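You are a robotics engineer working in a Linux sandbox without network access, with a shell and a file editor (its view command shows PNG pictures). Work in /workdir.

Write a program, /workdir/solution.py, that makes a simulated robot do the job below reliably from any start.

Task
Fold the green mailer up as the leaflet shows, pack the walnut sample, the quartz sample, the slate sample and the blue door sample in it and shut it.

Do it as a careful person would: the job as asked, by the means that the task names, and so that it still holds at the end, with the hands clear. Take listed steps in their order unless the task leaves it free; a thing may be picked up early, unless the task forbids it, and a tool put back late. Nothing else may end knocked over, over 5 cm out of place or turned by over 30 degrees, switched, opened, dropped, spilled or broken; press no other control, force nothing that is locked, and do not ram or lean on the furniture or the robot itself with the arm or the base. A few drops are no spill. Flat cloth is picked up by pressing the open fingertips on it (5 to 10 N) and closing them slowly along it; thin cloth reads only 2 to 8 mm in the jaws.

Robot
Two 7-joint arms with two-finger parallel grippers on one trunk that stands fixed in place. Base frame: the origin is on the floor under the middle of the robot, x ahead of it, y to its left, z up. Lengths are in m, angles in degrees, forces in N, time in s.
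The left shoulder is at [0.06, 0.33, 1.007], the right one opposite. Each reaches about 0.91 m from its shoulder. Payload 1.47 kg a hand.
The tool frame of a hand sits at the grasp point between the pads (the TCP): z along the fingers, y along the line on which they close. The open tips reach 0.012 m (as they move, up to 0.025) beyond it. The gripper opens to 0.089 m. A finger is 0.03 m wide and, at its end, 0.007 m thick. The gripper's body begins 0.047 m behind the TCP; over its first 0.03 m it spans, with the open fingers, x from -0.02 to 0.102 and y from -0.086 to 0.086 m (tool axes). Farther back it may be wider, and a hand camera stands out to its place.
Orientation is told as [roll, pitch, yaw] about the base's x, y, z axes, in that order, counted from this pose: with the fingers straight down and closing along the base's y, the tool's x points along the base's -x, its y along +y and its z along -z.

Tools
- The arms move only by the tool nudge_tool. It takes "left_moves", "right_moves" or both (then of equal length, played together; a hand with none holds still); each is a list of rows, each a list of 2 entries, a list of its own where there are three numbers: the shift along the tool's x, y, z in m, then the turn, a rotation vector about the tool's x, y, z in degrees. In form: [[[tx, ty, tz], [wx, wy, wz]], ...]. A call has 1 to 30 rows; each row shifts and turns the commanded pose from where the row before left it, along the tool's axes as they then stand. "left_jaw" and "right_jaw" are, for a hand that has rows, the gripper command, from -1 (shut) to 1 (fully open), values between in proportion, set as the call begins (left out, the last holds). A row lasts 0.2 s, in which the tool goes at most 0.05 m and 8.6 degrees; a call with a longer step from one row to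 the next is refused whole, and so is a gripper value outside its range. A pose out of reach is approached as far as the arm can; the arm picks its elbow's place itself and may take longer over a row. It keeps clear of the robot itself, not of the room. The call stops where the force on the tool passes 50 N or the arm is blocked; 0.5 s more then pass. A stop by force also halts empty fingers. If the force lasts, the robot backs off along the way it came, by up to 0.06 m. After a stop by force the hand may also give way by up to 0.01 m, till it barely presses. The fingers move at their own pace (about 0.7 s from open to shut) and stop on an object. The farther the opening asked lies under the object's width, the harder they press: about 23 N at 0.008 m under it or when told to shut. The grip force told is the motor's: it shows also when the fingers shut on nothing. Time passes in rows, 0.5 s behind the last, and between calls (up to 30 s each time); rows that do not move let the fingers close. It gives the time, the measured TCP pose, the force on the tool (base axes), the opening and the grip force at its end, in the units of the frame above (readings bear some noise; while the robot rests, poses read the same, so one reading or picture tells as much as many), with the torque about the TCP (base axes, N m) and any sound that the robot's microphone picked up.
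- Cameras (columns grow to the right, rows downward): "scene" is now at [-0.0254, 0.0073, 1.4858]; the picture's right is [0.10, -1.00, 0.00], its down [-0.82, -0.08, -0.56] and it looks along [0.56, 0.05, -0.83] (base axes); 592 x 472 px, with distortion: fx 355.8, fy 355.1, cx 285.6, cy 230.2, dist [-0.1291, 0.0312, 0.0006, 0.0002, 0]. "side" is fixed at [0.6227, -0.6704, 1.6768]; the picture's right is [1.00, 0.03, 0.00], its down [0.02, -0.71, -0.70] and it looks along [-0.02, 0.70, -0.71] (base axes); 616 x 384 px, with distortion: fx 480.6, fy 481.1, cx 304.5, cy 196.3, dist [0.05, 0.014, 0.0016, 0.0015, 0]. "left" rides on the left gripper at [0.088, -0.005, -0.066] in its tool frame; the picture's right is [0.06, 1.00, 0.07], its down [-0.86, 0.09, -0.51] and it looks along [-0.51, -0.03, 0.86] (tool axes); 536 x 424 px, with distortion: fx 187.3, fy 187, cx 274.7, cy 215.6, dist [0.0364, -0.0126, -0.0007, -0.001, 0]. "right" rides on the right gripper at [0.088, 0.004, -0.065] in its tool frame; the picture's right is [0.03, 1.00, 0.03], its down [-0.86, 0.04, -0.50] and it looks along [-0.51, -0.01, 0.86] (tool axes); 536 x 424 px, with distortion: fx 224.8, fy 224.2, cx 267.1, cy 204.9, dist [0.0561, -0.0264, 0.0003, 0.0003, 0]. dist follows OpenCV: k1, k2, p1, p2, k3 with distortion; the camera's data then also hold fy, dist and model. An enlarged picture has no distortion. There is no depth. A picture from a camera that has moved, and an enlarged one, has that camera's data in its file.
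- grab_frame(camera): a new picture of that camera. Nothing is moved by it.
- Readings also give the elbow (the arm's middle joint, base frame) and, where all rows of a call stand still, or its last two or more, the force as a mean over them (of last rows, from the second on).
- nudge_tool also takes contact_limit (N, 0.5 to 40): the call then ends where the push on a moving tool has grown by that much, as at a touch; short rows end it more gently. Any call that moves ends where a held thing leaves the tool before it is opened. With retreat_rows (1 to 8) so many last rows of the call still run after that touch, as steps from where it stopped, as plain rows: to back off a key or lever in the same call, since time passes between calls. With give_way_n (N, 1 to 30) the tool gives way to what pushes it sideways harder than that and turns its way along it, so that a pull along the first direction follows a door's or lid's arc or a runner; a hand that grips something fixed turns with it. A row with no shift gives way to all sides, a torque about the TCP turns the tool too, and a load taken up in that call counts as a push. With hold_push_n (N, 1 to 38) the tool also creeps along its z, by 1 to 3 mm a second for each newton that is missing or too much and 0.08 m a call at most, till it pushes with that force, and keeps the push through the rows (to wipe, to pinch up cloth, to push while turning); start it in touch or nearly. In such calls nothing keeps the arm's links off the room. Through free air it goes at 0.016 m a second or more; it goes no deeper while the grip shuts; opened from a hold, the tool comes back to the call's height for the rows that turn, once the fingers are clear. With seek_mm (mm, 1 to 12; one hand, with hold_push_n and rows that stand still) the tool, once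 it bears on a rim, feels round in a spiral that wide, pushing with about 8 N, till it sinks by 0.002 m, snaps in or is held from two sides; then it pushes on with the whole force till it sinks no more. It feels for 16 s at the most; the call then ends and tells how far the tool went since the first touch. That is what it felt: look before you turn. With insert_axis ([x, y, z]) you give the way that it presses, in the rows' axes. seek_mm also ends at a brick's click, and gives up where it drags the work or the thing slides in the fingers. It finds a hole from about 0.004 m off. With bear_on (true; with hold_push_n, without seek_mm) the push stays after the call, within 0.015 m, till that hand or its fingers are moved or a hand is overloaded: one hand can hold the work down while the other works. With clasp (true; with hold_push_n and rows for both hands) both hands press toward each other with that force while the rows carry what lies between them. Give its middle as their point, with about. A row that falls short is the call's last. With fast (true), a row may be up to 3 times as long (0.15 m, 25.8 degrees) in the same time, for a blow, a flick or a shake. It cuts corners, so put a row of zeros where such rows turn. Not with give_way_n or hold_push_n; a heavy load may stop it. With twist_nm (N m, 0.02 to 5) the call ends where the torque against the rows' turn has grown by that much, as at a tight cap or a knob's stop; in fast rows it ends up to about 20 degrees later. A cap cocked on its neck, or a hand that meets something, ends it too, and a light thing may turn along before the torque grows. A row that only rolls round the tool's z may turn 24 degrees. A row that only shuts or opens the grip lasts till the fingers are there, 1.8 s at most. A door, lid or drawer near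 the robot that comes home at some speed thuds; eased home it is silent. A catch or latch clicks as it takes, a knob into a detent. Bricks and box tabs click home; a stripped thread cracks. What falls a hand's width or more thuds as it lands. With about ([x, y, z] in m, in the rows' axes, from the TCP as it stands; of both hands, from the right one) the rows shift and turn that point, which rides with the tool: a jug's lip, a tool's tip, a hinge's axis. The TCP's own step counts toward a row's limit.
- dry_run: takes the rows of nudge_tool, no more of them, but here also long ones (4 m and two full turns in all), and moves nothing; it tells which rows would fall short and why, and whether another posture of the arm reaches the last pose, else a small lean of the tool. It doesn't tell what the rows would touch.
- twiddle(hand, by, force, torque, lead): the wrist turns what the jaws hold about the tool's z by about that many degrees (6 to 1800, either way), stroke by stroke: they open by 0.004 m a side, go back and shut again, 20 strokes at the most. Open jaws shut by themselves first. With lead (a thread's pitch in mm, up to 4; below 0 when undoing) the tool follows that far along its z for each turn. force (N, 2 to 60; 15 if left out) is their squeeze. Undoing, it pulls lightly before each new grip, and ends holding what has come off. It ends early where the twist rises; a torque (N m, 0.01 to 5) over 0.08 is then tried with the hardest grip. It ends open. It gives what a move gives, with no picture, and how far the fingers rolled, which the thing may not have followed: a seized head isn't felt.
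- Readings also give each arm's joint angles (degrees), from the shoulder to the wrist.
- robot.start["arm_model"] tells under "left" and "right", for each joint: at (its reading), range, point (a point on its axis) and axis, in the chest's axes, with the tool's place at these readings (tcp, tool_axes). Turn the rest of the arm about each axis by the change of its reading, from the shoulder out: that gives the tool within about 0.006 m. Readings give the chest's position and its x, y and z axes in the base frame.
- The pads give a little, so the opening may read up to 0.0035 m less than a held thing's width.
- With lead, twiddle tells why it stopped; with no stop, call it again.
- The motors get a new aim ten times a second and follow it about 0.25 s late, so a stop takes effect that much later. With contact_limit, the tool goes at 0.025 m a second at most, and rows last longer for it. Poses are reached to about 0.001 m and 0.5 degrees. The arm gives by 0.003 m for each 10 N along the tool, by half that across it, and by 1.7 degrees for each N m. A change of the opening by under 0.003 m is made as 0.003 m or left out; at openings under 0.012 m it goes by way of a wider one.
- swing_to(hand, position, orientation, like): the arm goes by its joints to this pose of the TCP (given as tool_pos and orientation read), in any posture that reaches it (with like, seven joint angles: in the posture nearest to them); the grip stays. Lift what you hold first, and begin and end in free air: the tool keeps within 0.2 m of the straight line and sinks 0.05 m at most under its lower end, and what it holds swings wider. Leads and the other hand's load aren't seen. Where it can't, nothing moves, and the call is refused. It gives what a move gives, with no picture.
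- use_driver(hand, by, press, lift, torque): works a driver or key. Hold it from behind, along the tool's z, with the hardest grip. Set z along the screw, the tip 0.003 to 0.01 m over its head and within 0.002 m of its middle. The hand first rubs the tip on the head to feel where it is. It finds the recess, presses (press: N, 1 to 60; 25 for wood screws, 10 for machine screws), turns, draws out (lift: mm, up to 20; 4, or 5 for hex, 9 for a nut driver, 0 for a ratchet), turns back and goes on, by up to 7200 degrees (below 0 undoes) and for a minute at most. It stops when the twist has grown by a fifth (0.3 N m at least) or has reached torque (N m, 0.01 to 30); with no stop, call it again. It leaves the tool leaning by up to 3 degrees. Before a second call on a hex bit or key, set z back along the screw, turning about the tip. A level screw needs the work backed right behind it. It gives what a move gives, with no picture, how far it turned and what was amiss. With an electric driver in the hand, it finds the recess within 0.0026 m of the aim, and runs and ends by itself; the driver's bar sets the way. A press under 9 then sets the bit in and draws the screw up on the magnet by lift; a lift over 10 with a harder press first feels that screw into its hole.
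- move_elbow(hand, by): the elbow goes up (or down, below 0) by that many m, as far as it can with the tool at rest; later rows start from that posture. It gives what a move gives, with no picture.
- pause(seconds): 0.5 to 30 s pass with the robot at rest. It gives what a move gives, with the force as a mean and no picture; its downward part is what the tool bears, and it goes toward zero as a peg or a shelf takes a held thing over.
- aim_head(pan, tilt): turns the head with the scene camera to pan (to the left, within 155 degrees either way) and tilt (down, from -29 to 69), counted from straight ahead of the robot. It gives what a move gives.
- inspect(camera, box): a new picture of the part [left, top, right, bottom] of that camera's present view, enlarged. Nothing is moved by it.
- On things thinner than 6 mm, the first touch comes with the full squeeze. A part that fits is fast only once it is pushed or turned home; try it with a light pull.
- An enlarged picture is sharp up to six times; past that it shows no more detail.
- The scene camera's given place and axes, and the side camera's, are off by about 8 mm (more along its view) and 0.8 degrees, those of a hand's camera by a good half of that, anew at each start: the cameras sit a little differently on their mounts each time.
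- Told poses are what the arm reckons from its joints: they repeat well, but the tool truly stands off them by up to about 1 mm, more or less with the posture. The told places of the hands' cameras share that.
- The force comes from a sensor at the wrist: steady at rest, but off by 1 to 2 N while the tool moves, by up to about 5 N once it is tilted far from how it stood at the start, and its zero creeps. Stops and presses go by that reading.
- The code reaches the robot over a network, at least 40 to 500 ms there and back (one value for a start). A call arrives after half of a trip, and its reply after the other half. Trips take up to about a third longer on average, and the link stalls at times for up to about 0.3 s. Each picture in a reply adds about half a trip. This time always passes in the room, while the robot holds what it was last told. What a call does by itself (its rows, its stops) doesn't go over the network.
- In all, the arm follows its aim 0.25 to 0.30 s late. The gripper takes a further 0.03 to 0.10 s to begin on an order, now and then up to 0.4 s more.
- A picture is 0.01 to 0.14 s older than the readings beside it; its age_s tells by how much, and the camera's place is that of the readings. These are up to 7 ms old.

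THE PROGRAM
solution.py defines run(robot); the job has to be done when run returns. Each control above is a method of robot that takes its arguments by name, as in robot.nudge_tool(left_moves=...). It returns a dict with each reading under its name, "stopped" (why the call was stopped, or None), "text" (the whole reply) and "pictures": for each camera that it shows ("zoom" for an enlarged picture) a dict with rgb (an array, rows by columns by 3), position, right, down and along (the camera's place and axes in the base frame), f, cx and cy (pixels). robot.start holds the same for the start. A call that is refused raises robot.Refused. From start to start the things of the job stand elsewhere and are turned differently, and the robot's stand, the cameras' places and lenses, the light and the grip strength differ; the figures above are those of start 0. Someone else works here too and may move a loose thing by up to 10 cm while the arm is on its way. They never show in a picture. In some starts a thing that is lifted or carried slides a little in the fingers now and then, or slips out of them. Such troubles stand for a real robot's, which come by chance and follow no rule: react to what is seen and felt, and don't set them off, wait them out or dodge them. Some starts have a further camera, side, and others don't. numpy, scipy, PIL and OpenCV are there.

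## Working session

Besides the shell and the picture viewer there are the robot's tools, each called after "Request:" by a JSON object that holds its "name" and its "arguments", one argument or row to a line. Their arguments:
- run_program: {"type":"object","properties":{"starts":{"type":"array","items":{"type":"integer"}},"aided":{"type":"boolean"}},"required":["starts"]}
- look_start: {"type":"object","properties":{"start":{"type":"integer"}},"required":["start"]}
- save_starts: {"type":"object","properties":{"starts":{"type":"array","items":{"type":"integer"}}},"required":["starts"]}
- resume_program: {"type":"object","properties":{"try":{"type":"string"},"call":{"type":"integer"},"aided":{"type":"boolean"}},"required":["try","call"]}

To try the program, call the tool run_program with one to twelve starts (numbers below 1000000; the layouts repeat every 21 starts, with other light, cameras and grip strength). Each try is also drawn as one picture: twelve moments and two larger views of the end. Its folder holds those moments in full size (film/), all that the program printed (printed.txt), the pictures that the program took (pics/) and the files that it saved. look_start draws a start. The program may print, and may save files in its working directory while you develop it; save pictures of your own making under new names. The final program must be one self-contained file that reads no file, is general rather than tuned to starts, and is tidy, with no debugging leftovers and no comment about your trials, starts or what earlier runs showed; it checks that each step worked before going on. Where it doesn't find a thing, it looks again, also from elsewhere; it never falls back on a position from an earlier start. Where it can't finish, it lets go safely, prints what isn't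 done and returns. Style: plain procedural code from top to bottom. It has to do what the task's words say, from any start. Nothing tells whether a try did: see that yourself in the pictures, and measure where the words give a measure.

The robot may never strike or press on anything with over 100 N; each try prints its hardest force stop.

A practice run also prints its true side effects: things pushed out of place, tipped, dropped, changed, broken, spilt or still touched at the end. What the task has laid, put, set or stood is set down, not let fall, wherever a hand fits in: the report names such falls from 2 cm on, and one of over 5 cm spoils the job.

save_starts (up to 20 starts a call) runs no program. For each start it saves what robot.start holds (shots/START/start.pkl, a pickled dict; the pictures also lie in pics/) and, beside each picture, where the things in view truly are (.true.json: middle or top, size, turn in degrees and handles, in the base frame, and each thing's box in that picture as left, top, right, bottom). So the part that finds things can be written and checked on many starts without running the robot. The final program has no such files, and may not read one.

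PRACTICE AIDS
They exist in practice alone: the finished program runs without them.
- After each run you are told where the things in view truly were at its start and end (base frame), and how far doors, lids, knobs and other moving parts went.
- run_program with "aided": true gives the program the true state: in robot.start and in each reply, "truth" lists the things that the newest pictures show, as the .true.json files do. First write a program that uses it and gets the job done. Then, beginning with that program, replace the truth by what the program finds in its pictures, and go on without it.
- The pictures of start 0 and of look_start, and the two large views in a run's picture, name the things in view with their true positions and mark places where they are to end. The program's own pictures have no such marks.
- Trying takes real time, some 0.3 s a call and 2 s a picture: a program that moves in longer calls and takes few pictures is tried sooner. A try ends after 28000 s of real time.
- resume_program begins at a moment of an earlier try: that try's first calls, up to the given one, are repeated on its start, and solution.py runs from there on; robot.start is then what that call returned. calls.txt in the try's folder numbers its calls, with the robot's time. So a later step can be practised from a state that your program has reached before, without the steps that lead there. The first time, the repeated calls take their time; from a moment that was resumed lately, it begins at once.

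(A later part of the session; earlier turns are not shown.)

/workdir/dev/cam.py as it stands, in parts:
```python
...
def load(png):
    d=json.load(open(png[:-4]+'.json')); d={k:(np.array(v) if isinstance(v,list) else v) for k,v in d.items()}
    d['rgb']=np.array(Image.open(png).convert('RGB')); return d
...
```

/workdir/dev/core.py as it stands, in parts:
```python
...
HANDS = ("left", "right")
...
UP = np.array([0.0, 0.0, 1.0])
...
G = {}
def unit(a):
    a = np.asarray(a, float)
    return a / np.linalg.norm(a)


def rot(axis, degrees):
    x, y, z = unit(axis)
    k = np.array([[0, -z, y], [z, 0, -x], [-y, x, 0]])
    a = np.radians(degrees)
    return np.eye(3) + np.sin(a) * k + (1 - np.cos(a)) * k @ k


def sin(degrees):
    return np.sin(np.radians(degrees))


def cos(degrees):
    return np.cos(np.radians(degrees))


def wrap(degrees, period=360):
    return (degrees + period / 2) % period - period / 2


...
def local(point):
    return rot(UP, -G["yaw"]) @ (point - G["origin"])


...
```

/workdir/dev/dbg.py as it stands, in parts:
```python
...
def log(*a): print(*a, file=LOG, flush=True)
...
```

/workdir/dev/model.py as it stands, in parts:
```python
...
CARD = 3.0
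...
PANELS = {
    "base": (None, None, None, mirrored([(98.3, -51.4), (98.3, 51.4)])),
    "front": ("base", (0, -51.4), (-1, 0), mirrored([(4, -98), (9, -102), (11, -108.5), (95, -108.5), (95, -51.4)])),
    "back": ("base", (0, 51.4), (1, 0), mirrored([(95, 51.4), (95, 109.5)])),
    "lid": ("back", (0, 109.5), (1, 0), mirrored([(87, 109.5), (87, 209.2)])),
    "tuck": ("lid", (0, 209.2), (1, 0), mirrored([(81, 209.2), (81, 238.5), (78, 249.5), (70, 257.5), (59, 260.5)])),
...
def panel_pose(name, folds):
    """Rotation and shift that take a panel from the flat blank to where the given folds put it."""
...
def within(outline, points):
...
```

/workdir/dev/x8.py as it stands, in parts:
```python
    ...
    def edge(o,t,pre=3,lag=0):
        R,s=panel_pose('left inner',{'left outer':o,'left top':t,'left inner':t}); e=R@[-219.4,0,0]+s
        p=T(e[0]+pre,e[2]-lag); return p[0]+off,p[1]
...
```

View /tmp/m.png

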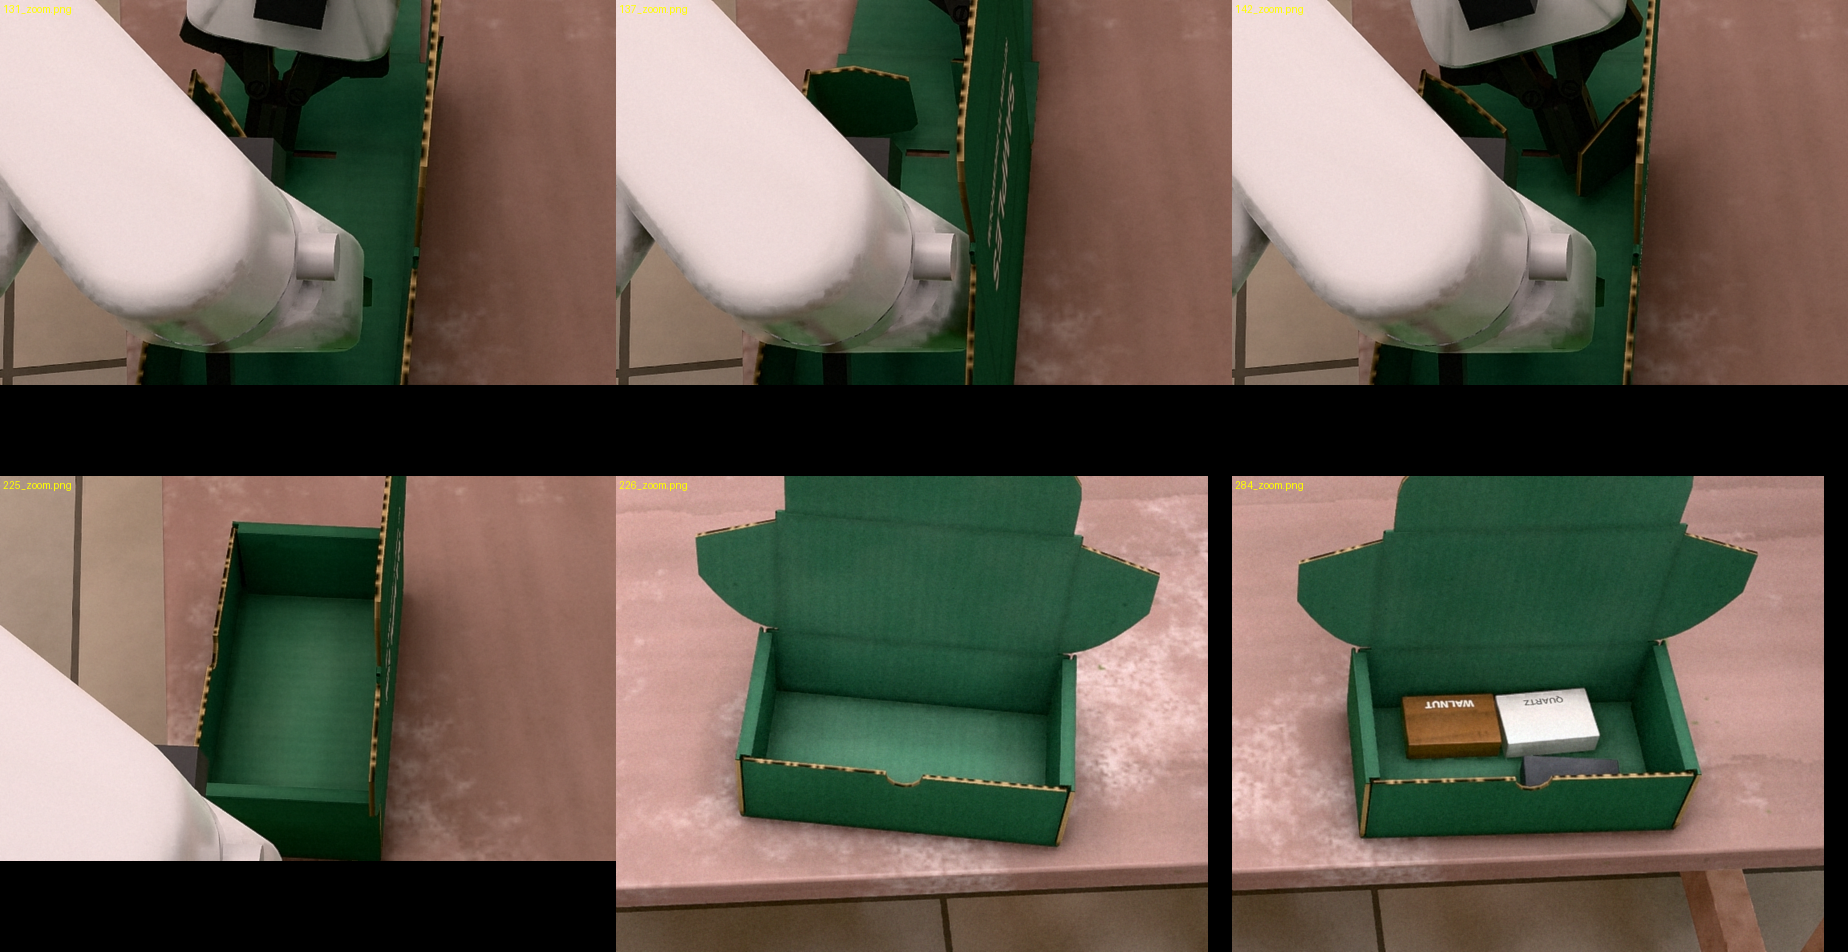

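```bash
cd /workdir && cat > dev/see.py <<'EOF'


# ---------------------------------------------------------------- cameras

def picture(name, shot):
    rgb = np.asarray(shot["rgb"], np.float32)
    return dict(name=name, rgb=rgb, place=1000 * np.array(shot["position"], float), dist=shot.get("dist", np.zeros(5)),
                axes=np.array([shot["right"], shot["down"], shot["along"]], float).T,
                focal=np.array([shot["f"], shot.get("fy", shot["f"])]), middle=np.array([shot["cx"], shot["cy"]]))


def project(pic, points):
    mount = G["mount"][pic["name"]]
    d = ((points - pic["place"]) @ pic["axes"] - mount[:3]) @ Rotation.from_rotvec(mount[3:], degrees=True).as_matrix()
    depth = np.maximum(d[..., 2], 0.45 * np.linalg.norm(d, axis=-1))
    x, y = d[..., 0] / depth, d[..., 1] / depth
    k1, k2, p1, p2, k3 = pic["dist"]
    r = np.minimum(x * x + y * y, 2)
    gain = 1 + r * (k1 + r * (k2 + r * k3))
    bent = x * gain + 2 * p1 * x * y + p2 * (r + 2 * x * x), y * gain + p1 * (r + 2 * y * y) + 2 * p2 * x * y
    return pic["middle"] + pic["focal"] * np.stack(bent, -1)


def read(image, pixels):
    pixels = np.asarray(pixels, np.float32)
    return cv2.remap(image, pixels[..., 0], pixels[..., 1], cv2.INTER_LINEAR, borderMode=cv2.BORDER_REPLICATE)


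def shown(pic, pixels):
    return ((pixels > 2) & (pixels < np.array(pic["rgb"].shape[1::-1]) - 3)).all(-1)


def grid(middle, yaw, half, cell):
    """Level points in rows and columns along the two axes of a frame turned by yaw."""
    a, b = (np.arange(-(h // cell), h // cell + 1) * cell for h in half)
    turn = rot(UP, yaw)
    return middle + a[:, None, None] * turn[:, 0] + b[None, :, None] * turn[:, 1]


def green(pic):
    """How surely each pixel shows the mailer's green, from 0 to 1."""
    if "green" not in pic:
        r, g, b = np.moveaxis(cv2.GaussianBlur(pic["rgb"], (0, 0), 0.7), 2, 0)
        pic["green"] = np.clip(((g - r) / (g + r + 20) - 0.04) / 0.13, 0, 1) * np.clip((g - b) / 5, 0, 1) * np.clip((b - r + 14) / 10, 0, 1)
    return pic["green"]


def tones(pic):
    """Brightness and two colour differences, all on a log scale."""
    if "tones" not in pic:
        r, g, b = np.moveaxis(np.log(cv2.GaussianBlur(pic["rgb"], (0, 0), 0.7) + 25), 2, 0)
        pic["tones"] = np.dstack([(r + g + b) / 3, 1.5 * (r - g), 1.5 * (g - b)])
    return pic["tones"]


# ---------------------------------------------------------------- finding the mailer

def placed(name, points, folds, origin, yaw):
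    turn, shift = panel_pose(name, folds)
    return origin + (points @ turn.T + shift) @ rot(UP, yaw).T


def spot_mailer(pic):
    """Sets the mailer's rough place and turn by matching its outline over the whole table."""
    cell, middle = 4, np.array([600, 0, G["origin"][2]])
    points = grid(middle, 0, (600, 900), cell)
    pixels = project(pic, points)
    seen = (read(green(pic), pixels) * shown(pic, pixels)).astype(np.float32)
    found = []
    for yaw in range(0, 360, 5):
        shape = np.zeros((161, 161), np.float32)
        for name, panel in PANELS.items():
            rays = placed(name, np.array([(*p, CARD) for p in panel[3]]), G["folds"], G["origin"], yaw) - pic["place"]
            shadow = pic["place"] + rays * (middle[2] - pic["place"][2]) / rays[:, 2:] - G["origin"]
            cv2.fillPoly(shape, [np.round(shadow[:, 1::-1] / cell + 80).astype(np.int32)], 1)
        match = cv2.filter2D(seen, -1, 2 * shape - cv2.dilate(shape, np.ones((13, 13))), borderType=cv2.BORDER_CONSTANT) / shape.sum()
        found.append((match.max(), yaw, points.reshape(-1, 3)[match.argmax()]))
    score, G["yaw"], G["origin"] = max(found, key=lambda f: f[0])
    return score


def rims():
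    """Points along each panel's outline, their outward directions, and whether they lie on a cut edge."""
    result = {}
    for name, (_, _, _, outline) in PANELS.items():
        rows = []
        for a, b in zip(np.array(outline, float), np.roll(outline, -1, 0)):
            count = int(np.linalg.norm(b - a) // 5)
            rows += [(*(a + (b - a) * (k + 0.5) / count), 0, *unit([(b - a)[1], (a - b)[0], 0])) for k in range(count)]
        points, out = np.hsplit(np.array(rows), 2)
        result[name] = points, out, ~np.any([within(p[3], points + 0.5 * out) for p in PANELS.values()], 0)
    return result


RIMS = rims()


def covered(pic, points, reach):
    """Whether the mailer lies on the sight line to each point, at most that far behind it."""
    hit = np.zeros(len(points), bool)
    for name, panel in PANELS.items():
        turn, shift = panel_pose(name, G["folds"])
        eye = (local(pic["place"]) - shift) @ turn
        rays = (points - pic["place"]) @ rot(UP, G["yaw"]) @ turn
        for face in (0, CARD):
            t = (face - eye[2]) / (rays[:, 2] + 1e-9)
            hit |= (t > 0) & ((t - 1) * np.linalg.norm(rays, axis=1) < reach) & within(panel[3], eye + t[:, None] * rays)
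    return hit


def rim_points(pic, outward=0.0):
    """Where the green of each panel ends, as this camera sees it."""
    result = []
    for name, (points, out, cut) in RIMS.items():
        turn, shift = panel_pose(name, G["folds"])
        sight = (local(pic["place"]) - shift) @ turn - points
        far = ~cut & ((sight * out).sum(1) > 0)
        points = points + outward * out + np.outer((sight[:, 2] > 0) ^ far, [0, 0, CARD])
        result.append(placed(name, points, G["folds"], G["origin"], G["yaw"]))
    return np.vstack(result)
EOF
cat > dev/off.py <<'EOF'
import pickle,json,glob,time,os,sys
for f in ('core','model','see'): exec(open(f'/workdir/dev/{f}.py').read())
from PIL import Image
np.set_printoptions(precision=1,suppress=True,linewidth=200)
def reset(z=740.):
    G.update(mount={n:np.zeros(6) for n in ('scene','side','left','right')},origin=np.array([550.,0,z]),yaw=-90.,folds={})
def start(s):
    d=pickle.load(open(f'/workdir/shots/{s}/start.pkl','rb')); T={}
    for f in glob.glob(f'/workdir/shots/{s}/pics/*.true.json'):
        for t in json.load(open(f))['things']: T[t['name']]=t
    return {k:picture(k,p) for k,p in d['pictures'].items()},T
def loadpic(png,name='scene'):
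    d=json.load(open(png[:-4]+'.json')); d['rgb']=np.array(Image.open(png).convert('RGB')); return picture(name,d)
def sheet(ims,cols,scale=1,out='/tmp/m.png'):
    ims=[cv2.resize(np.clip(i if i.ndim==3 else np.dstack([i*255]*3),0,255).astype(np.uint8),None,fx=scale,fy=scale,interpolation=cv2.INTER_AREA) for i in ims]
    h=max(i.shape[0] for i in ims); w=max(i.shape[1] for i in ims); W=np.zeros((h*((len(ims)+cols-1)//cols),w*cols,3),np.uint8)
    for k,i in enumerate(ims): W[k//cols*h:k//cols*h+i.shape[0],k%cols*w:k%cols*w+i.shape[1]]=i
    Image.fromarray(W).save(out)
EOF
cd dev && python3 - <<'EOF'
from off import *
ims=[];o=[]
for s in range(40):
    P,T=start(s); reset(); t=time.time(); sc=spot_mailer(P['scene']); m=T['green mailer']
    o.append(f"{s}:{sc:.2f} {(G['origin']-1000*np.array(m['centre']))[:2].round()} {wrap(G['yaw']-m['yaw']):.0f}")
    c=[]
    for k in ('scene','left','right'):
        p=P[k]; px=project(p,grid(1000*np.array(m['centre']),m['yaw'],(80,80),8)); v=read(p['rgb'],px)[shown(p,px)]
        px=project(p,grid(np.array([600,0,740.]),0,(120,450),8)); w=read(p['rgb'],px)[shown(p,px)]
        f=lambda v:(v[:,1]-v[:,0])/(v[:,1]+v[:,0]+20)
        c.append(f"{np.percentile(f(v),70) if len(v)>50 else 0:.2f}/{np.percentile(f(w),30):.2f}")
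    o[-1]+=' '+' '.join(c)
    if s in (1,7,16,18): ims+=[P['scene']['rgb'],green(P['scene']),P['left']['rgb'],green(P['left'])]
for i in range(0,40,2): print(o[i],'  |  ',o[i+1])
print(time.time()-t); sheet(ims,4,0.7)
EOF
```

```text
0:0.95 [2. 7.] -1 0.21/-0.12 0.23/-0.06 0.00/-0.08   |   1:0.92 [-17.  12.] 2 0.25/-0.02 0.24/0.02 0.24/-0.04
2:0.86 [-12.  -1.] -2 0.18/-0.06 0.19/-0.05 0.18/-0.07   |   3:0.90 [16. -3.] -2 0.18/-0.08 0.19/-0.05 0.17/-0.08
4:0.94 [18. -7.] 0 0.28/-0.11 0.23/-0.11 0.20/-0.11   |   5:0.91 [38.  7.] -2 0.27/-0.08 0.21/-0.05 0.26/-0.02
6:0.93 [-7.  9.] 2 0.24/-0.08 0.24/-0.05 0.20/-0.07   |   7:0.95 [-11.   2.] 0 0.25/-0.01 0.23/-0.04 0.21/-0.01
8:0.93 [0. 0.] 1 0.26/-0.05 0.21/-0.06 0.18/-0.12   |   9:0.91 [-4. 10.] 2 0.22/-0.09 0.22/-0.07 0.21/-0.09
10:0.90 [-19.   4.] -2 0.24/-0.08 0.19/-0.11 0.19/-0.10   |   11:0.94 [6. 2.] -3 0.23/-0.07 0.24/-0.03 0.26/-0.06
12:0.93 [9. 4.] -1 0.25/-0.08 0.24/-0.06 0.25/-0.07   |   13:0.95 [-7.  8.] 2 0.26/-0.08 0.30/-0.07 0.22/-0.12
14:0.93 [-5.  5.] 2 0.30/-0.09 0.24/-0.08 0.26/-0.04   |   15:0.88 [-15.   1.] 2 0.20/-0.08 0.18/-0.08 0.15/-0.10
16:0.93 [11.  9.] 3 0.23/0.01 0.17/-0.05 0.19/-0.01   |   17:0.90 [-28.  -5.] 1 0.23/-0.10 0.25/-0.08 0.21/-0.09
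18:0.96 [-14.  -6.] 1 0.31/-0.05 0.23/-0.10 0.26/-0.10   |   19:0.97 [-4.  7.] 1 0.27/-0.06 0.20/-0.06 0.22/-0.09
20:0.90 [-17.   9.] -1 0.23/-0.09 0.19/-0.11 0.20/-0.06   |   21:0.87 [-10. -13.] -1 0.20/-0.05 0.23/-0.03 0.21/-0.04
22:0.87 [ 3. -4.] 2 0.23/-0.16 0.24/-0.09 0.21/-0.16   |   23:0.93 [-16.  -5.] -2 0.27/-0.03 0.25/-0.07 0.23/-0.05
24:0.96 [ -4. -19.] -2 0.27/-0.05 0.19/-0.08 0.29/0.00   |   25:0.95 [6. 1.] 0 0.29/-0.04 0.21/-0.05 0.21/0.01
26:0.87 [26.  7.] -2 0.26/-0.04 0.22/-0.04 0.21/-0.07   |   27:0.92 [ 5. 25.] 2 0.22/-0.06 0.18/-0.05 0.19/-0.06
28:0.96 [-3. -6.] 0 0.22/-0.04 0.18/-0.06 0.21/-0.03   |   29:0.96 [ 0. 12.] 1 0.24/-0.03 0.24/-0.09 0.26/-0.02
30:0.93 [-8.  2.] 2 0.26/-0.04 0.24/-0.03 0.23/-0.02   |   31:0.94 [ 21. -12.] 3 0.28/-0.06 0.28/-0.06 0.22/-0.07
32:0.84 [ -2. -10.] 2 0.17/-0.11 0.20/-0.06 0.23/-0.08   |   33:0.94 [-7.  0.] -1 0.27/-0.10 0.24/-0.07 0.24/-0.08
34:0.94 [9. 0.] 2 0.30/-0.05 0.26/-0.02 0.30/0.00   |   35:0.93 [ 7. 17.] 2 0.22/-0.05 0.17/-0.11 0.18/-0.12
36:0.91 [-3.  5.] -3 0.32/-0.01 0.31/-0.02 0.27/-0.02   |   37:0.94 [-1.  1.] -2 0.33/-0.02 0.27/-0.03 0.27/-0.09
38:0.90 [-28.  19.] 1 0.22/-0.08 0.25/-0.05 0.19/-0.10   |   39:0.95 [ 2. 14.] 1 0.22/-0.03 0.25/-0.01 0.21/-0.03
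0.47660255432128906
```

View /tmp/m.png

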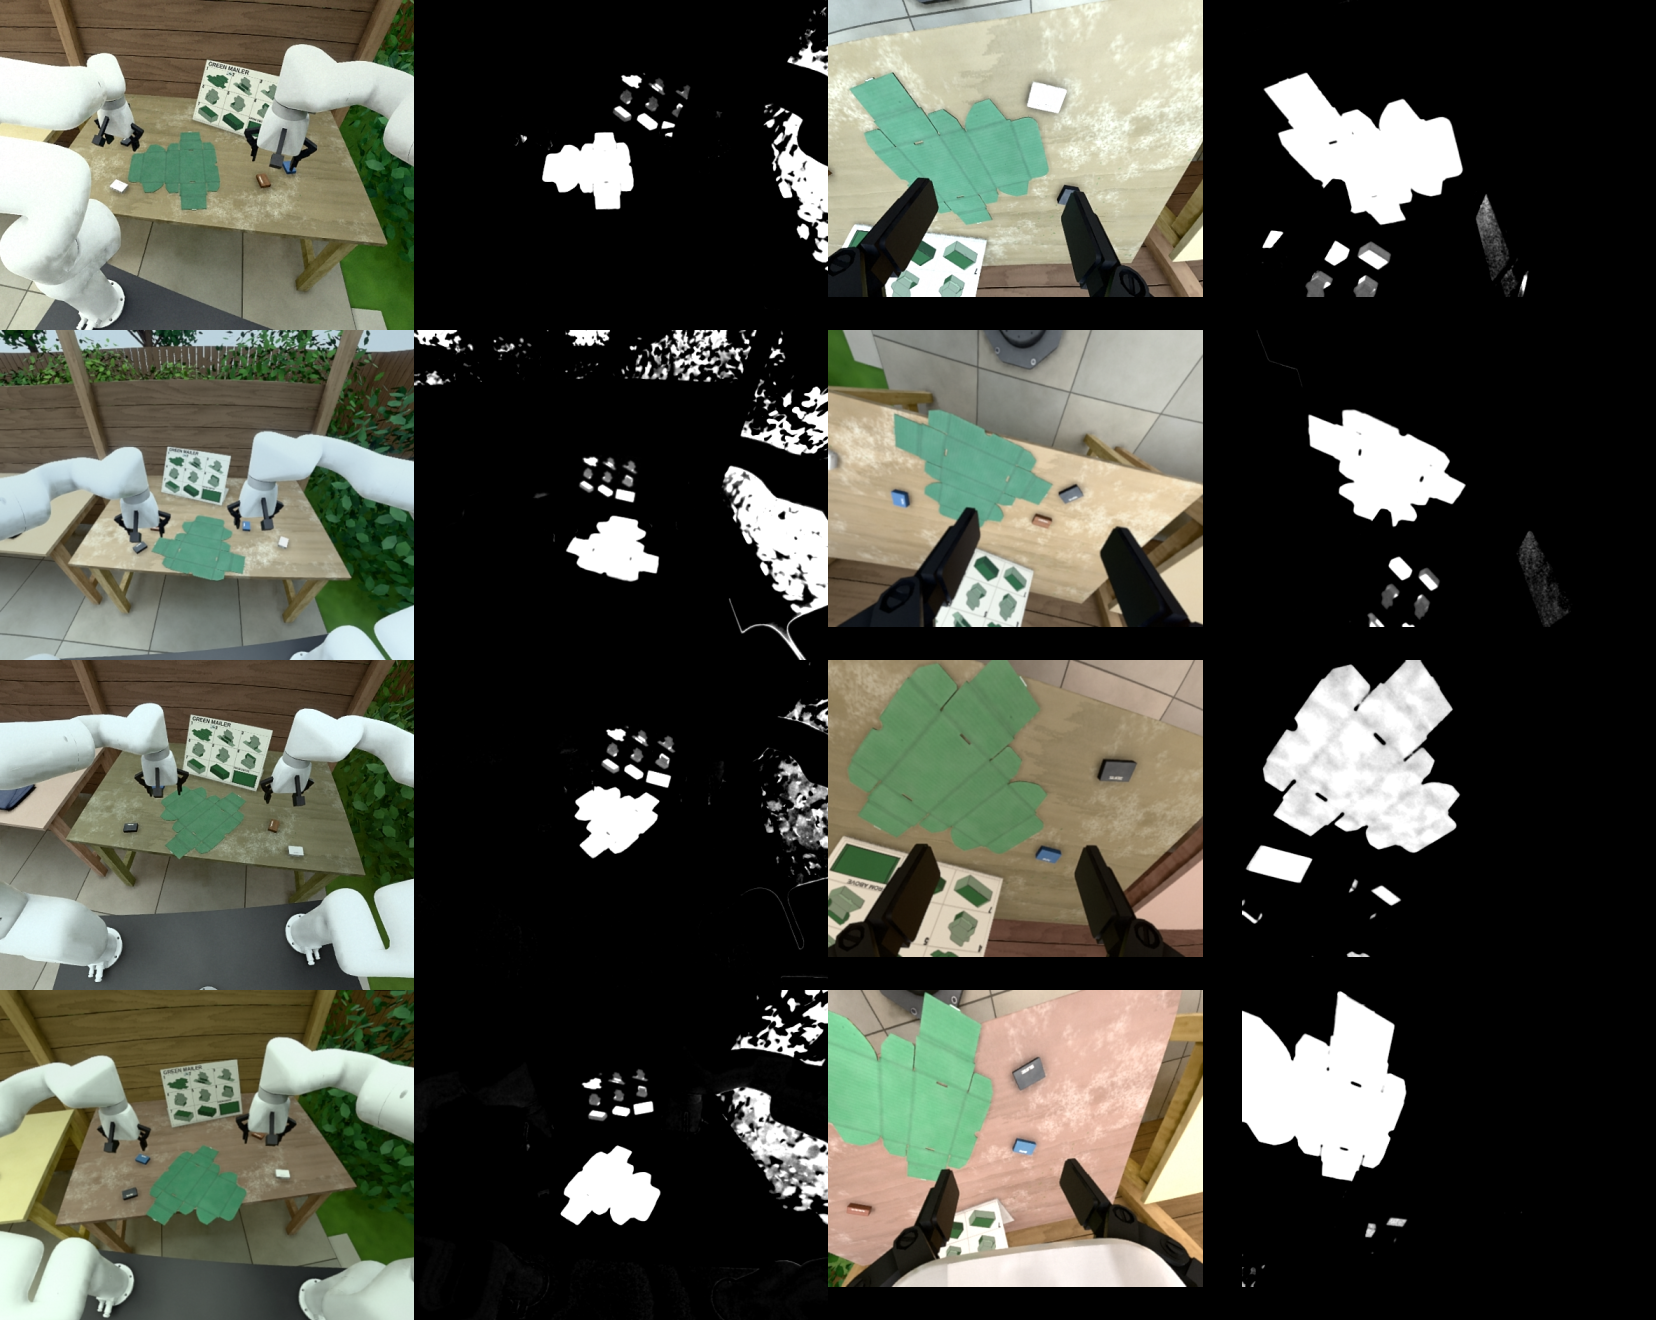

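```bash
cd /workdir && python3 - <<'EOF'
s=open('dev/see.py').read()
s=s[:s.index('def rim_points')]
s+='''def rim_profiles(pic, names, reach):
    """For each point where a panel's green should be seen to end: its panel, its place on the blank, the outward
    direction in the picture, the pixels along that direction, and how sharply the green falls off at each."""
    rows = []
    for name in names:
        points, out, cut = RIMS[name]
        turn, shift = panel_pose(name, G["folds"])
        sight = (local(pic["place"]) - shift) @ turn - points
        sight /= np.linalg.norm(sight, axis=1)[:, None]
        facing = (sight * out).sum(1)
        points = points + np.outer((sight[:, 2] > 0) ^ (~cut & (facing > 0)), [0, 0, CARD])
        near = placed(name, np.stack([points, points + np.cross(UP, out), points + 4 * out], 1), G["folds"], G["origin"], G["yaw"])
        rows.append([column[abs(sight[:, 2]) > 0.04] for column in (np.full(len(cut), name), points, near, cut & (facing > 0.45))])
    panel, points, near, brown = (np.concatenate(column) for column in zip(*rows))
    pixels = project(pic, near)
    normal = (pixels[:, 1] - pixels[:, 0])[:, ::-1] * [1, -1]
    normal *= (np.sign((normal * (pixels[:, 2] - pixels[:, 0])).sum(1)) / (np.linalg.norm(normal, axis=1) + 1e-9))[:, None]
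    keep = shown(pic, pixels[:, 0]) & ~covered(pic, near[:, 0], -4) & (brown | ~covered(pic, near[:, 2], 1000))
    line = pixels[keep, :1] + np.arange(-reach - 2, reach + 2.1, 0.5)[:, None] * normal[keep, None]
    level = read(green(pic), line) if keep.any() else line[..., 0]
    return panel[keep], points[keep], normal[keep], line[:, 4:-4], level[:, 1:-7] - level[:, 7:-1]


def rim_matches(pic, reach):
    """The rim points that are found within so many pixels, with where they are found; and their share of all."""
    panel, points, normal, line, fall = rim_profiles(pic, PANELS, reach)
    best = (fall * np.exp(-0.7 * np.linspace(-1, 1, fall.shape[1]) ** 2)).argmax(1)
    keep = np.flatnonzero(fall[np.arange(len(best)), best] > 0.4)
    target, normal = line[keep, best[keep]], normal[keep]
    if len(keep):
        offsets = np.arange(-3, 3.1, 0.5)
        slope = np.maximum(-np.diff(read(pic["rgb"][..., 1] - pic["rgb"][..., 0], target[:, None] + offsets[:, None] * normal[:, None])), 0.01) ** 3
        target = target + normal * (slope @ (offsets[1:] - 0.25) / slope.sum(1))[:, None]
    return panel[keep], points[keep], normal, target, len(keep) / max(len(best), 40)


def fit_mailer(pics, creases=(), cameras=(), height=False, reaches=(16, 12, 8, 4, 2, 2)):
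    """Refines the mailer's place, the named creases and the named cameras' mounts. Gives the least share of its rim seen."""
    def apply(x):
        G["origin"] = np.array([x[0], x[1], x[2] if height else G["origin"][2]])
        G["yaw"] = wrap(x[3])
        G["folds"].update(zip(creases, x[4:]))
        G["mount"].update(zip(cameras, x[4 + len(creases):].reshape(-1, 6)))

    def misses(x):
        apply(x)
        parts = [np.zeros(0)]
        for pic, (panel, points, normal, target, _) in zip(pics, found):
            world = points.copy()
            for name in set(panel):
                world[panel == name] = placed(name, points[panel == name], G["folds"], G["origin"], G["yaw"])
            parts.append(((project(pic, world) - target) * normal).sum(1))
        return np.concatenate(parts)

    prior = np.array([*G["origin"], G["yaw"], *(G["folds"].get(c, 0) for c in creases), *[0] * 6 * len(cameras)], float)
    spread = np.array([50, 50, 50, 20] + [4] * len(creases) + [3, 3, 3, 0.3, 0.3, 0.3] * len(cameras))
    x = np.concatenate([prior[:4 + len(creases)]] + [G["mount"][c] for c in cameras])
    for reach in reaches:
        found = [rim_matches(pic, reach) for pic in pics]
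        miss = misses(x)
        slopes = np.array([misses(x + 0.01 * e) - miss for e in np.eye(len(x))]) / 0.01
        step = np.zeros(len(x))
        for _ in range(8):
            weighted = slopes / (1 + ((miss + step @ slopes) / (0.35 * reach)) ** 2) / reach
            step = -np.linalg.solve(weighted @ slopes.T + np.diag(spread ** -2.0), weighted @ miss + (x - prior) / spread ** 2)
        x = x + step
        apply(x)
    return min(f[4] for f in found)


def scan_crease(pic, name):
    """Sets a crease to the angle at which the rims that turn with it fit the picture best."""
    moving = [name]
    for panel in PANELS:
        if PANELS[panel][0] in moving:
            moving.append(panel)
    expected, scores = G["folds"].get(name, 0), {}
    for angle in range(-21, 130, 3):
        G["folds"][name] = angle
        scores[angle] = (rim_profiles(pic, moving, 2)[4].max(1) - 0.3).sum() - 0.01 * abs(angle - expected)
    G["folds"][name] = max(scores, key=scores.get)
'''
open('dev/see.py','w').write(s)
EOF
cat >> dev/off.py <<'EOF'
def overlay(pic):
    im=pic['rgb'].copy(); panel,points,normal,line,fall=rim_profiles(pic,PANELS,2)
    for l,f in zip(line,fall):
        x,y=np.round(l[len(l)//2]).astype(int); im[y:y+2,x:x+2]=(255,255,0) if f.max()>0.4 else (255,0,0)
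    return im
def ftxt(): return ' '.join(f"{''.join(w[0] for w in k.split()) if ' ' in k else k}={v:.0f}" for k,v in G['folds'].items())
TRAY={'front':90,'back':90,**{h+k:v for h in HANDS for k,v in ((' outer',89.5),(' top',94),(' inner',85.4),(' front ear',89.5),(' back ear',89.5))}}
EOF
cd dev && python3 - <<'EOF'
from off import *
print(max(abs(t['now']) for s in range(40) for t in start(s)[1].values() if 'now' in t),{tuple(start(s)[1]['green mailer']['size']) for s in range(40)})
ims=[]
reset(743.8); p=loadpic('../runs/017_start0/pics/001_zoom.png'); spot_mailer(p); t=time.time(); print(fit_mailer([p],height=True),G['origin'],G['yaw'],time.time()-t); ims.append(overlay(p))
for f,folds,cr in (('036_start0/pics/226',TRAY,['front','back','lid','tuck','left wing','right wing']),('039_start0/pics/342',{**TRAY,'lid':60,'left wing':88,'right wing':88,'tuck':60},['lid','tuck']),('041_start0/pics/346',{**TRAY,'lid':80,'left wing':88,'right wing':88,'tuck':90},['lid']),
   ('040_start0/pics/318',TRAY,['lid','tuck','left wing','right wing']),('025_start0/pics/167',{'front':85,'back':85},['front','back','lid','left front ear','left back ear'])):
    reset(743.8); G['folds']=dict(folds); p=loadpic(f'../runs/{f}_zoom.png'); t=time.time(); s=spot_mailer(p); a=fit_mailer([p])
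    for c in cr: scan_crease(p,c)
    b=fit_mailer([p],cr,reaches=(6,4,2,2)); print(f,f'{s:.2f} {a:.2f} {b:.2f}',G['origin'],round(G['yaw'],1),{c:round(G['folds'][c]) for c in cr},round(time.time()-t,1)); ims.append(overlay(p))
sheet(ims,3)
EOF
```

```text
0.0 {(0.196, 0.103, 0.003)}
0.8948948948948949 [504.3 160.3 750.2] -84.20387476694384 0.10915851593017578
036_start0/pics/226 0.91 0.90 0.94 [533.2   1.6 743.8] -91.3 {'front': 90, 'back': 91, 'lid': -6, 'tuck': 16, 'left wing': 2, 'right wing': 1} 2.7
039_start0/pics/342 0.89 0.82 0.82 [555.1  -5.4 743.8] -104.3 {'lid': 77, 'tuck': 54} 1.3
041_start0/pics/346 0.88 0.92 0.90 [533.2   1.1 743.8] -91.0 {'lid': 41} 1.0
040_start0/pics/318 0.52 0.36 0.49 [593.8 -37.  743.8] -10.7 {'lid': 9, 'tuck': 0, 'left wing': 0, 'right wing': 0} 1.8
025_start0/pics/167 0.45 0.06 0.08 [591.4   1.7 743.8] 165.8 {'front': 105, 'back': 84, 'lid': 0, 'left front ear': 0, 'left back ear': 33} 2.1
```

View /tmp/m.png

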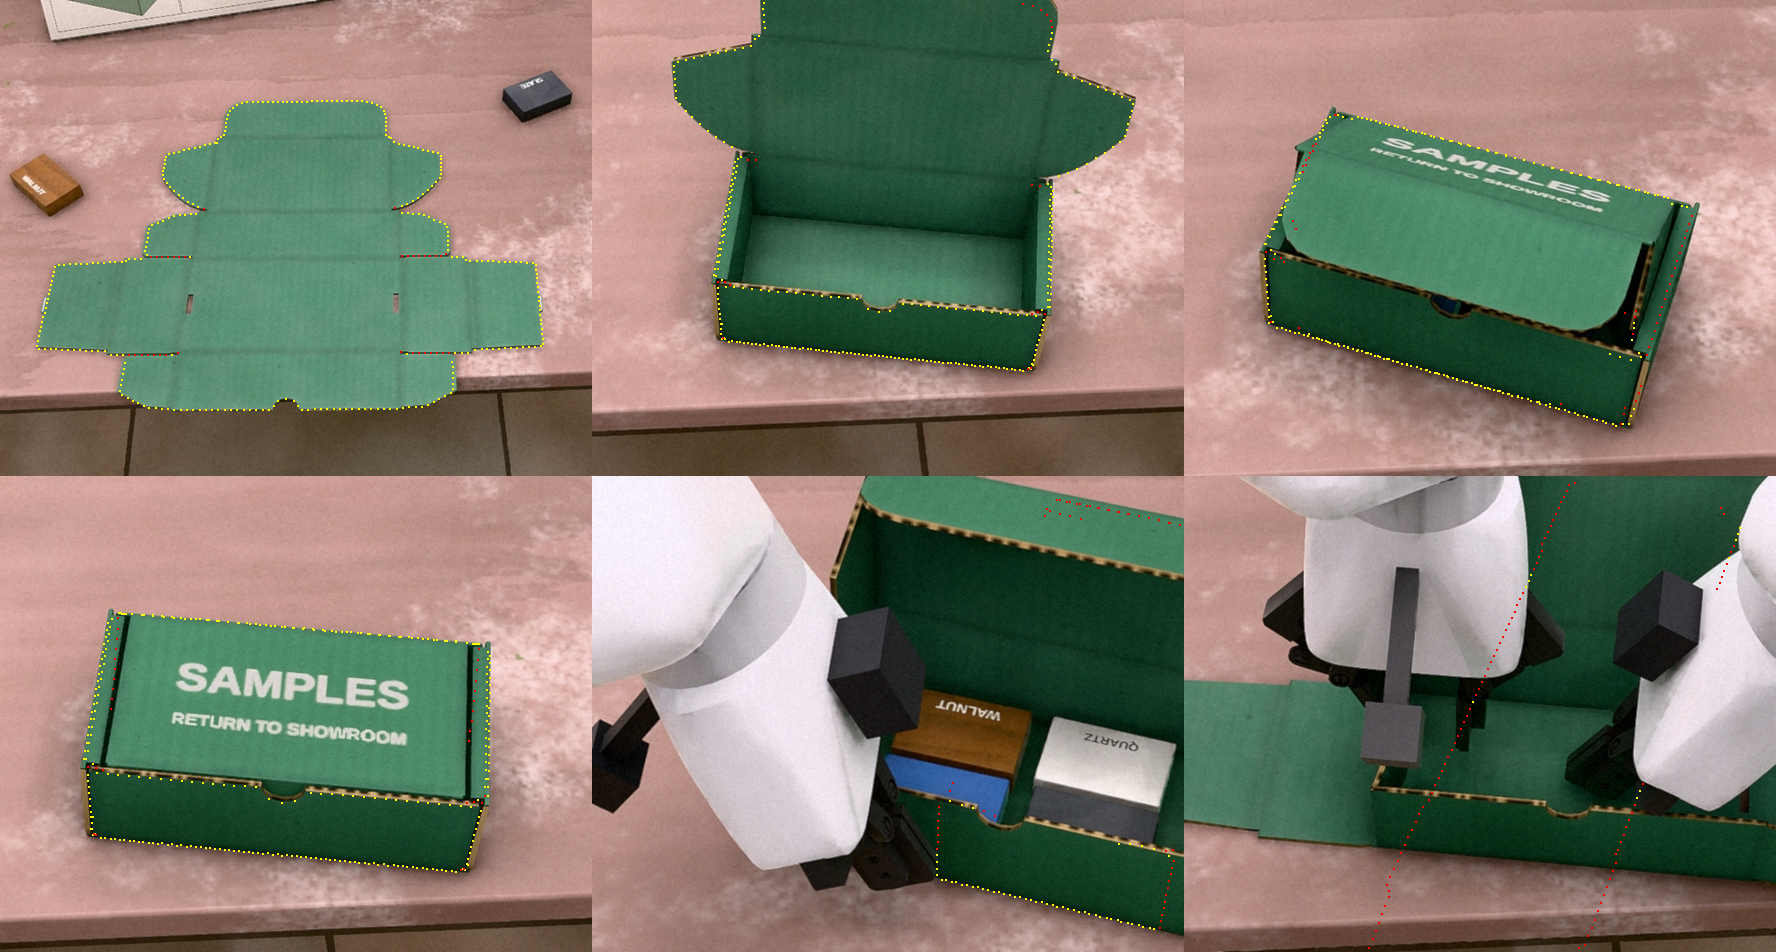

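```bash
cd /workdir/dev && cat >> see.py <<'EOF'


# ---------------------------------------------------------------- finding the table, the leaflet and the samples

def line_strength(pic, points, across):
    """How much the colour changes across each row of points, along most of that row."""
    ahead, behind = project(pic, points + across), project(pic, points - across)
    change = np.linalg.norm(read(tones(pic), ahead) - read(tones(pic), behind), axis=-1)
    usable = shown(pic, ahead) & (read(green(pic), ahead) + read(green(pic), behind) < 0.5)
    ranked = np.sort(np.where(usable, change, np.inf), axis=1)
    count = usable.sum(1)
    return np.where(count > 0.25 * usable.shape[1], ranked[np.arange(len(count)), count // 3], 0)


def find_edge(pics, nearest, farthest, yaws, half):
    """Sets the table's front edge: its x at y = 0, and the direction that leads square onto the table."""
    found = []
    for yaw in yaws:
        points = grid(np.array([(nearest + farthest) / 2, 0, G["origin"][2]]), yaw, ((farthest - nearest) / 2, half), 2)[:, ::4]
        strength = sum(np.sqrt(line_strength(pic, points, rot(UP, yaw) @ [3, 0, 0])) for pic in pics)
        x, y, _ = points[strength.argmax(), 0]
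        found.append((strength.max(), x + y * sin(yaw) / cos(yaw), yaw))
    _, G["edge"], G["square"] = max(found)


def on_table(depth, left, z=0.0):
    """The point so far behind the table's edge and so far along it to the left."""
    return np.stack(np.broadcast_arrays(depth, left, z), -1) @ rot(UP, G["square"]).T + [G["edge"], 0, G["origin"][2]]


def table_place(points):
    return (points - on_table(0, 0)) @ rot(UP, G["square"])


def find_ends(pic):
    """Sets where the table ends on the right and on the left."""
    lefts = np.arange(-1000.0, 1000, 4)
    strength = ndimage.maximum_filter1d(line_strength(pic, on_table(np.arange(20, 520, 8), lefts[:, None]), rot(UP, G["square"]) @ [0, 6, 0]), 9)
    span = TABLE_WIDTH // 4
    first = (np.sqrt(strength[:-span]) + np.sqrt(strength[span:])).argmax()
    G["ends"] = lefts[first], lefts[first + span]


def leaflet_points(foot, yaw, left, up):
    """Points of a leaflet that stands with the middle of its foot there."""
    return foot + np.stack([up * sin(LEAFLET_LEAN), left, up * cos(LEAFLET_LEAN)], -1) @ rot(UP, yaw).T


def find_leaflet(pic):
    """Sets the place and turn of the leaflet, a light sheet, from its foot and its two sides."""
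    t = np.linspace(0.05, 0.95, 12)
    feet = on_table(np.arange(280, 700, 6.0), np.arange(G["ends"][0] + 200, G["ends"][1] - 200, 6)[:, None]).reshape(-1, 1, 3)
    light, found = np.log(pic["rgb"][..., 1:].mean(2) + 25), []
    for yaw in G["square"] + np.arange(-24, 25, 2):
        levels = []
        for inset in (5, -5):
            half = LEAFLET_WIDTH / 2 - inset
            left, up = np.r_[(2 * t - 1) * half, 0 * t + half, 0 * t - half], np.r_[0 * t + 1.5 * inset, 220 * t, 220 * t]
            levels.append(read(light, project(pic, leaflet_points(feet, yaw, left, up))))
        score = np.clip(levels[0] - levels[1], -0.1, 0.25).mean(1)
        found.append((score.max(), yaw, feet[score.argmax(), 0]))
    score, yaw, foot = max(found, key=lambda f: f[0])
    G["leaflet"] = foot, yaw
    return score


def block_scores(pic, middle, yaw, half, cell, size):
    """For a block of this size and turn, standing at each point of a grid: how clearly its four sides show."""
    points, score = grid(middle, yaw, half, cell), 0
    top, foot = (read(tones(pic), project(pic, points + z * UP)) for z in (size[2], 0))
    toward = (pic["place"] - points) @ rot(UP, yaw)
    for axis in (0, 1):
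        run = int(0.9 * size[1 - axis] / cell) | 1
        upper, lower = (np.linalg.norm(cv2.blur(np.roll(image, 1, axis) - np.roll(image, -1, axis), (1, run) if axis else (run, 1)), axis=-1)
                        for image in (top, foot))
        for sign in (-1, 1):
            side = np.where(sign * toward[..., axis] > 0, 0.35 * upper + 0.65 * lower, upper)
            score = score + 0.25 / (0.003 + np.roll(side, -sign * round(size[axis] / 2 / cell), axis))
    inner = int(size[0] / 2 / cell) + 2
    keep = (slice(inner, -inner),) * 2
    return points[keep].reshape(-1, 3), (shown(pic, project(pic, points)) / score)[keep].ravel()


def find_blocks(pic, middle, radius, cell, allowed, count, size=SAMPLE):
    """The clearest blocks around a point, each as its score, the middle of its foot and the direction of its length."""
    rows, blocks = [], []
    for yaw in range(-90, 90, 10 if cell > 2 else 5):
        points, score = block_scores(pic, middle, yaw, (radius + 40, radius + 40), cell, size)
        score *= allowed(points) & (np.linalg.norm(points - middle, axis=1) < radius)
        best = np.argpartition(-score, 300)[:300]
        rows.append(np.column_stack([score[best], points[best], np.full(300, yaw)]))
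    rows = np.vstack(rows)
    while len(rows) and len(blocks) < count:
        row = rows[rows[:, 0].argmax()]
        blocks.append((row[0], row[1:4], row[4]))
        rows = rows[np.linalg.norm(rows[:, 1:4] - row[1:4], axis=1) > 37]
    return blocks
EOF
cat >> model.py <<'EOF'
SAMPLE = (60, 40, 16)
TABLE_WIDTH = 1300
LEAFLET_WIDTH, LEAFLET_LEAN = 400, 20
EOF
python3 - <<'EOF'
from off import *
from scipy.optimize import least_squares
P,T=start(0); reset(750)
def f(x):
    l=np.array([1,-1,1,-1])*x[3]/2; up=np.array([1,1,0,0])*x[4]
    return (project(P['scene'],np.array([x[0],x[1],750])+np.stack([up*sin(x[5]),l,up*cos(x[5])],-1)@rot(UP,x[2]).T)-[(142,13),(282,6),(161,130),(291,119)]).ravel()
r=least_squares(f,[900,300,10,400,300,20]); print(r.x,r.fun)
EOF
```

```text
[859.  286.4  11.9 415.  340.8  33.4] [ 0.6  1.8  1.1 -1.9 -0.5  0.  -1.3  0.1]
```

```bash
cd /workdir/dev && python3 - <<'EOF'
from off import *
P,T=start(0)
sheet([P['side']['rgb'],start(3)[0]['side']['rgb']],2,1.5)
print([s for s in range(21) if 'side' in start(s)[0]])
EOF
```

```text
[0, 1, 2, 3, 4, 5, 6, 7, 8, 9, 10, 11, 12, 13, 14, 15, 16, 17, 18, 19, 20]
```

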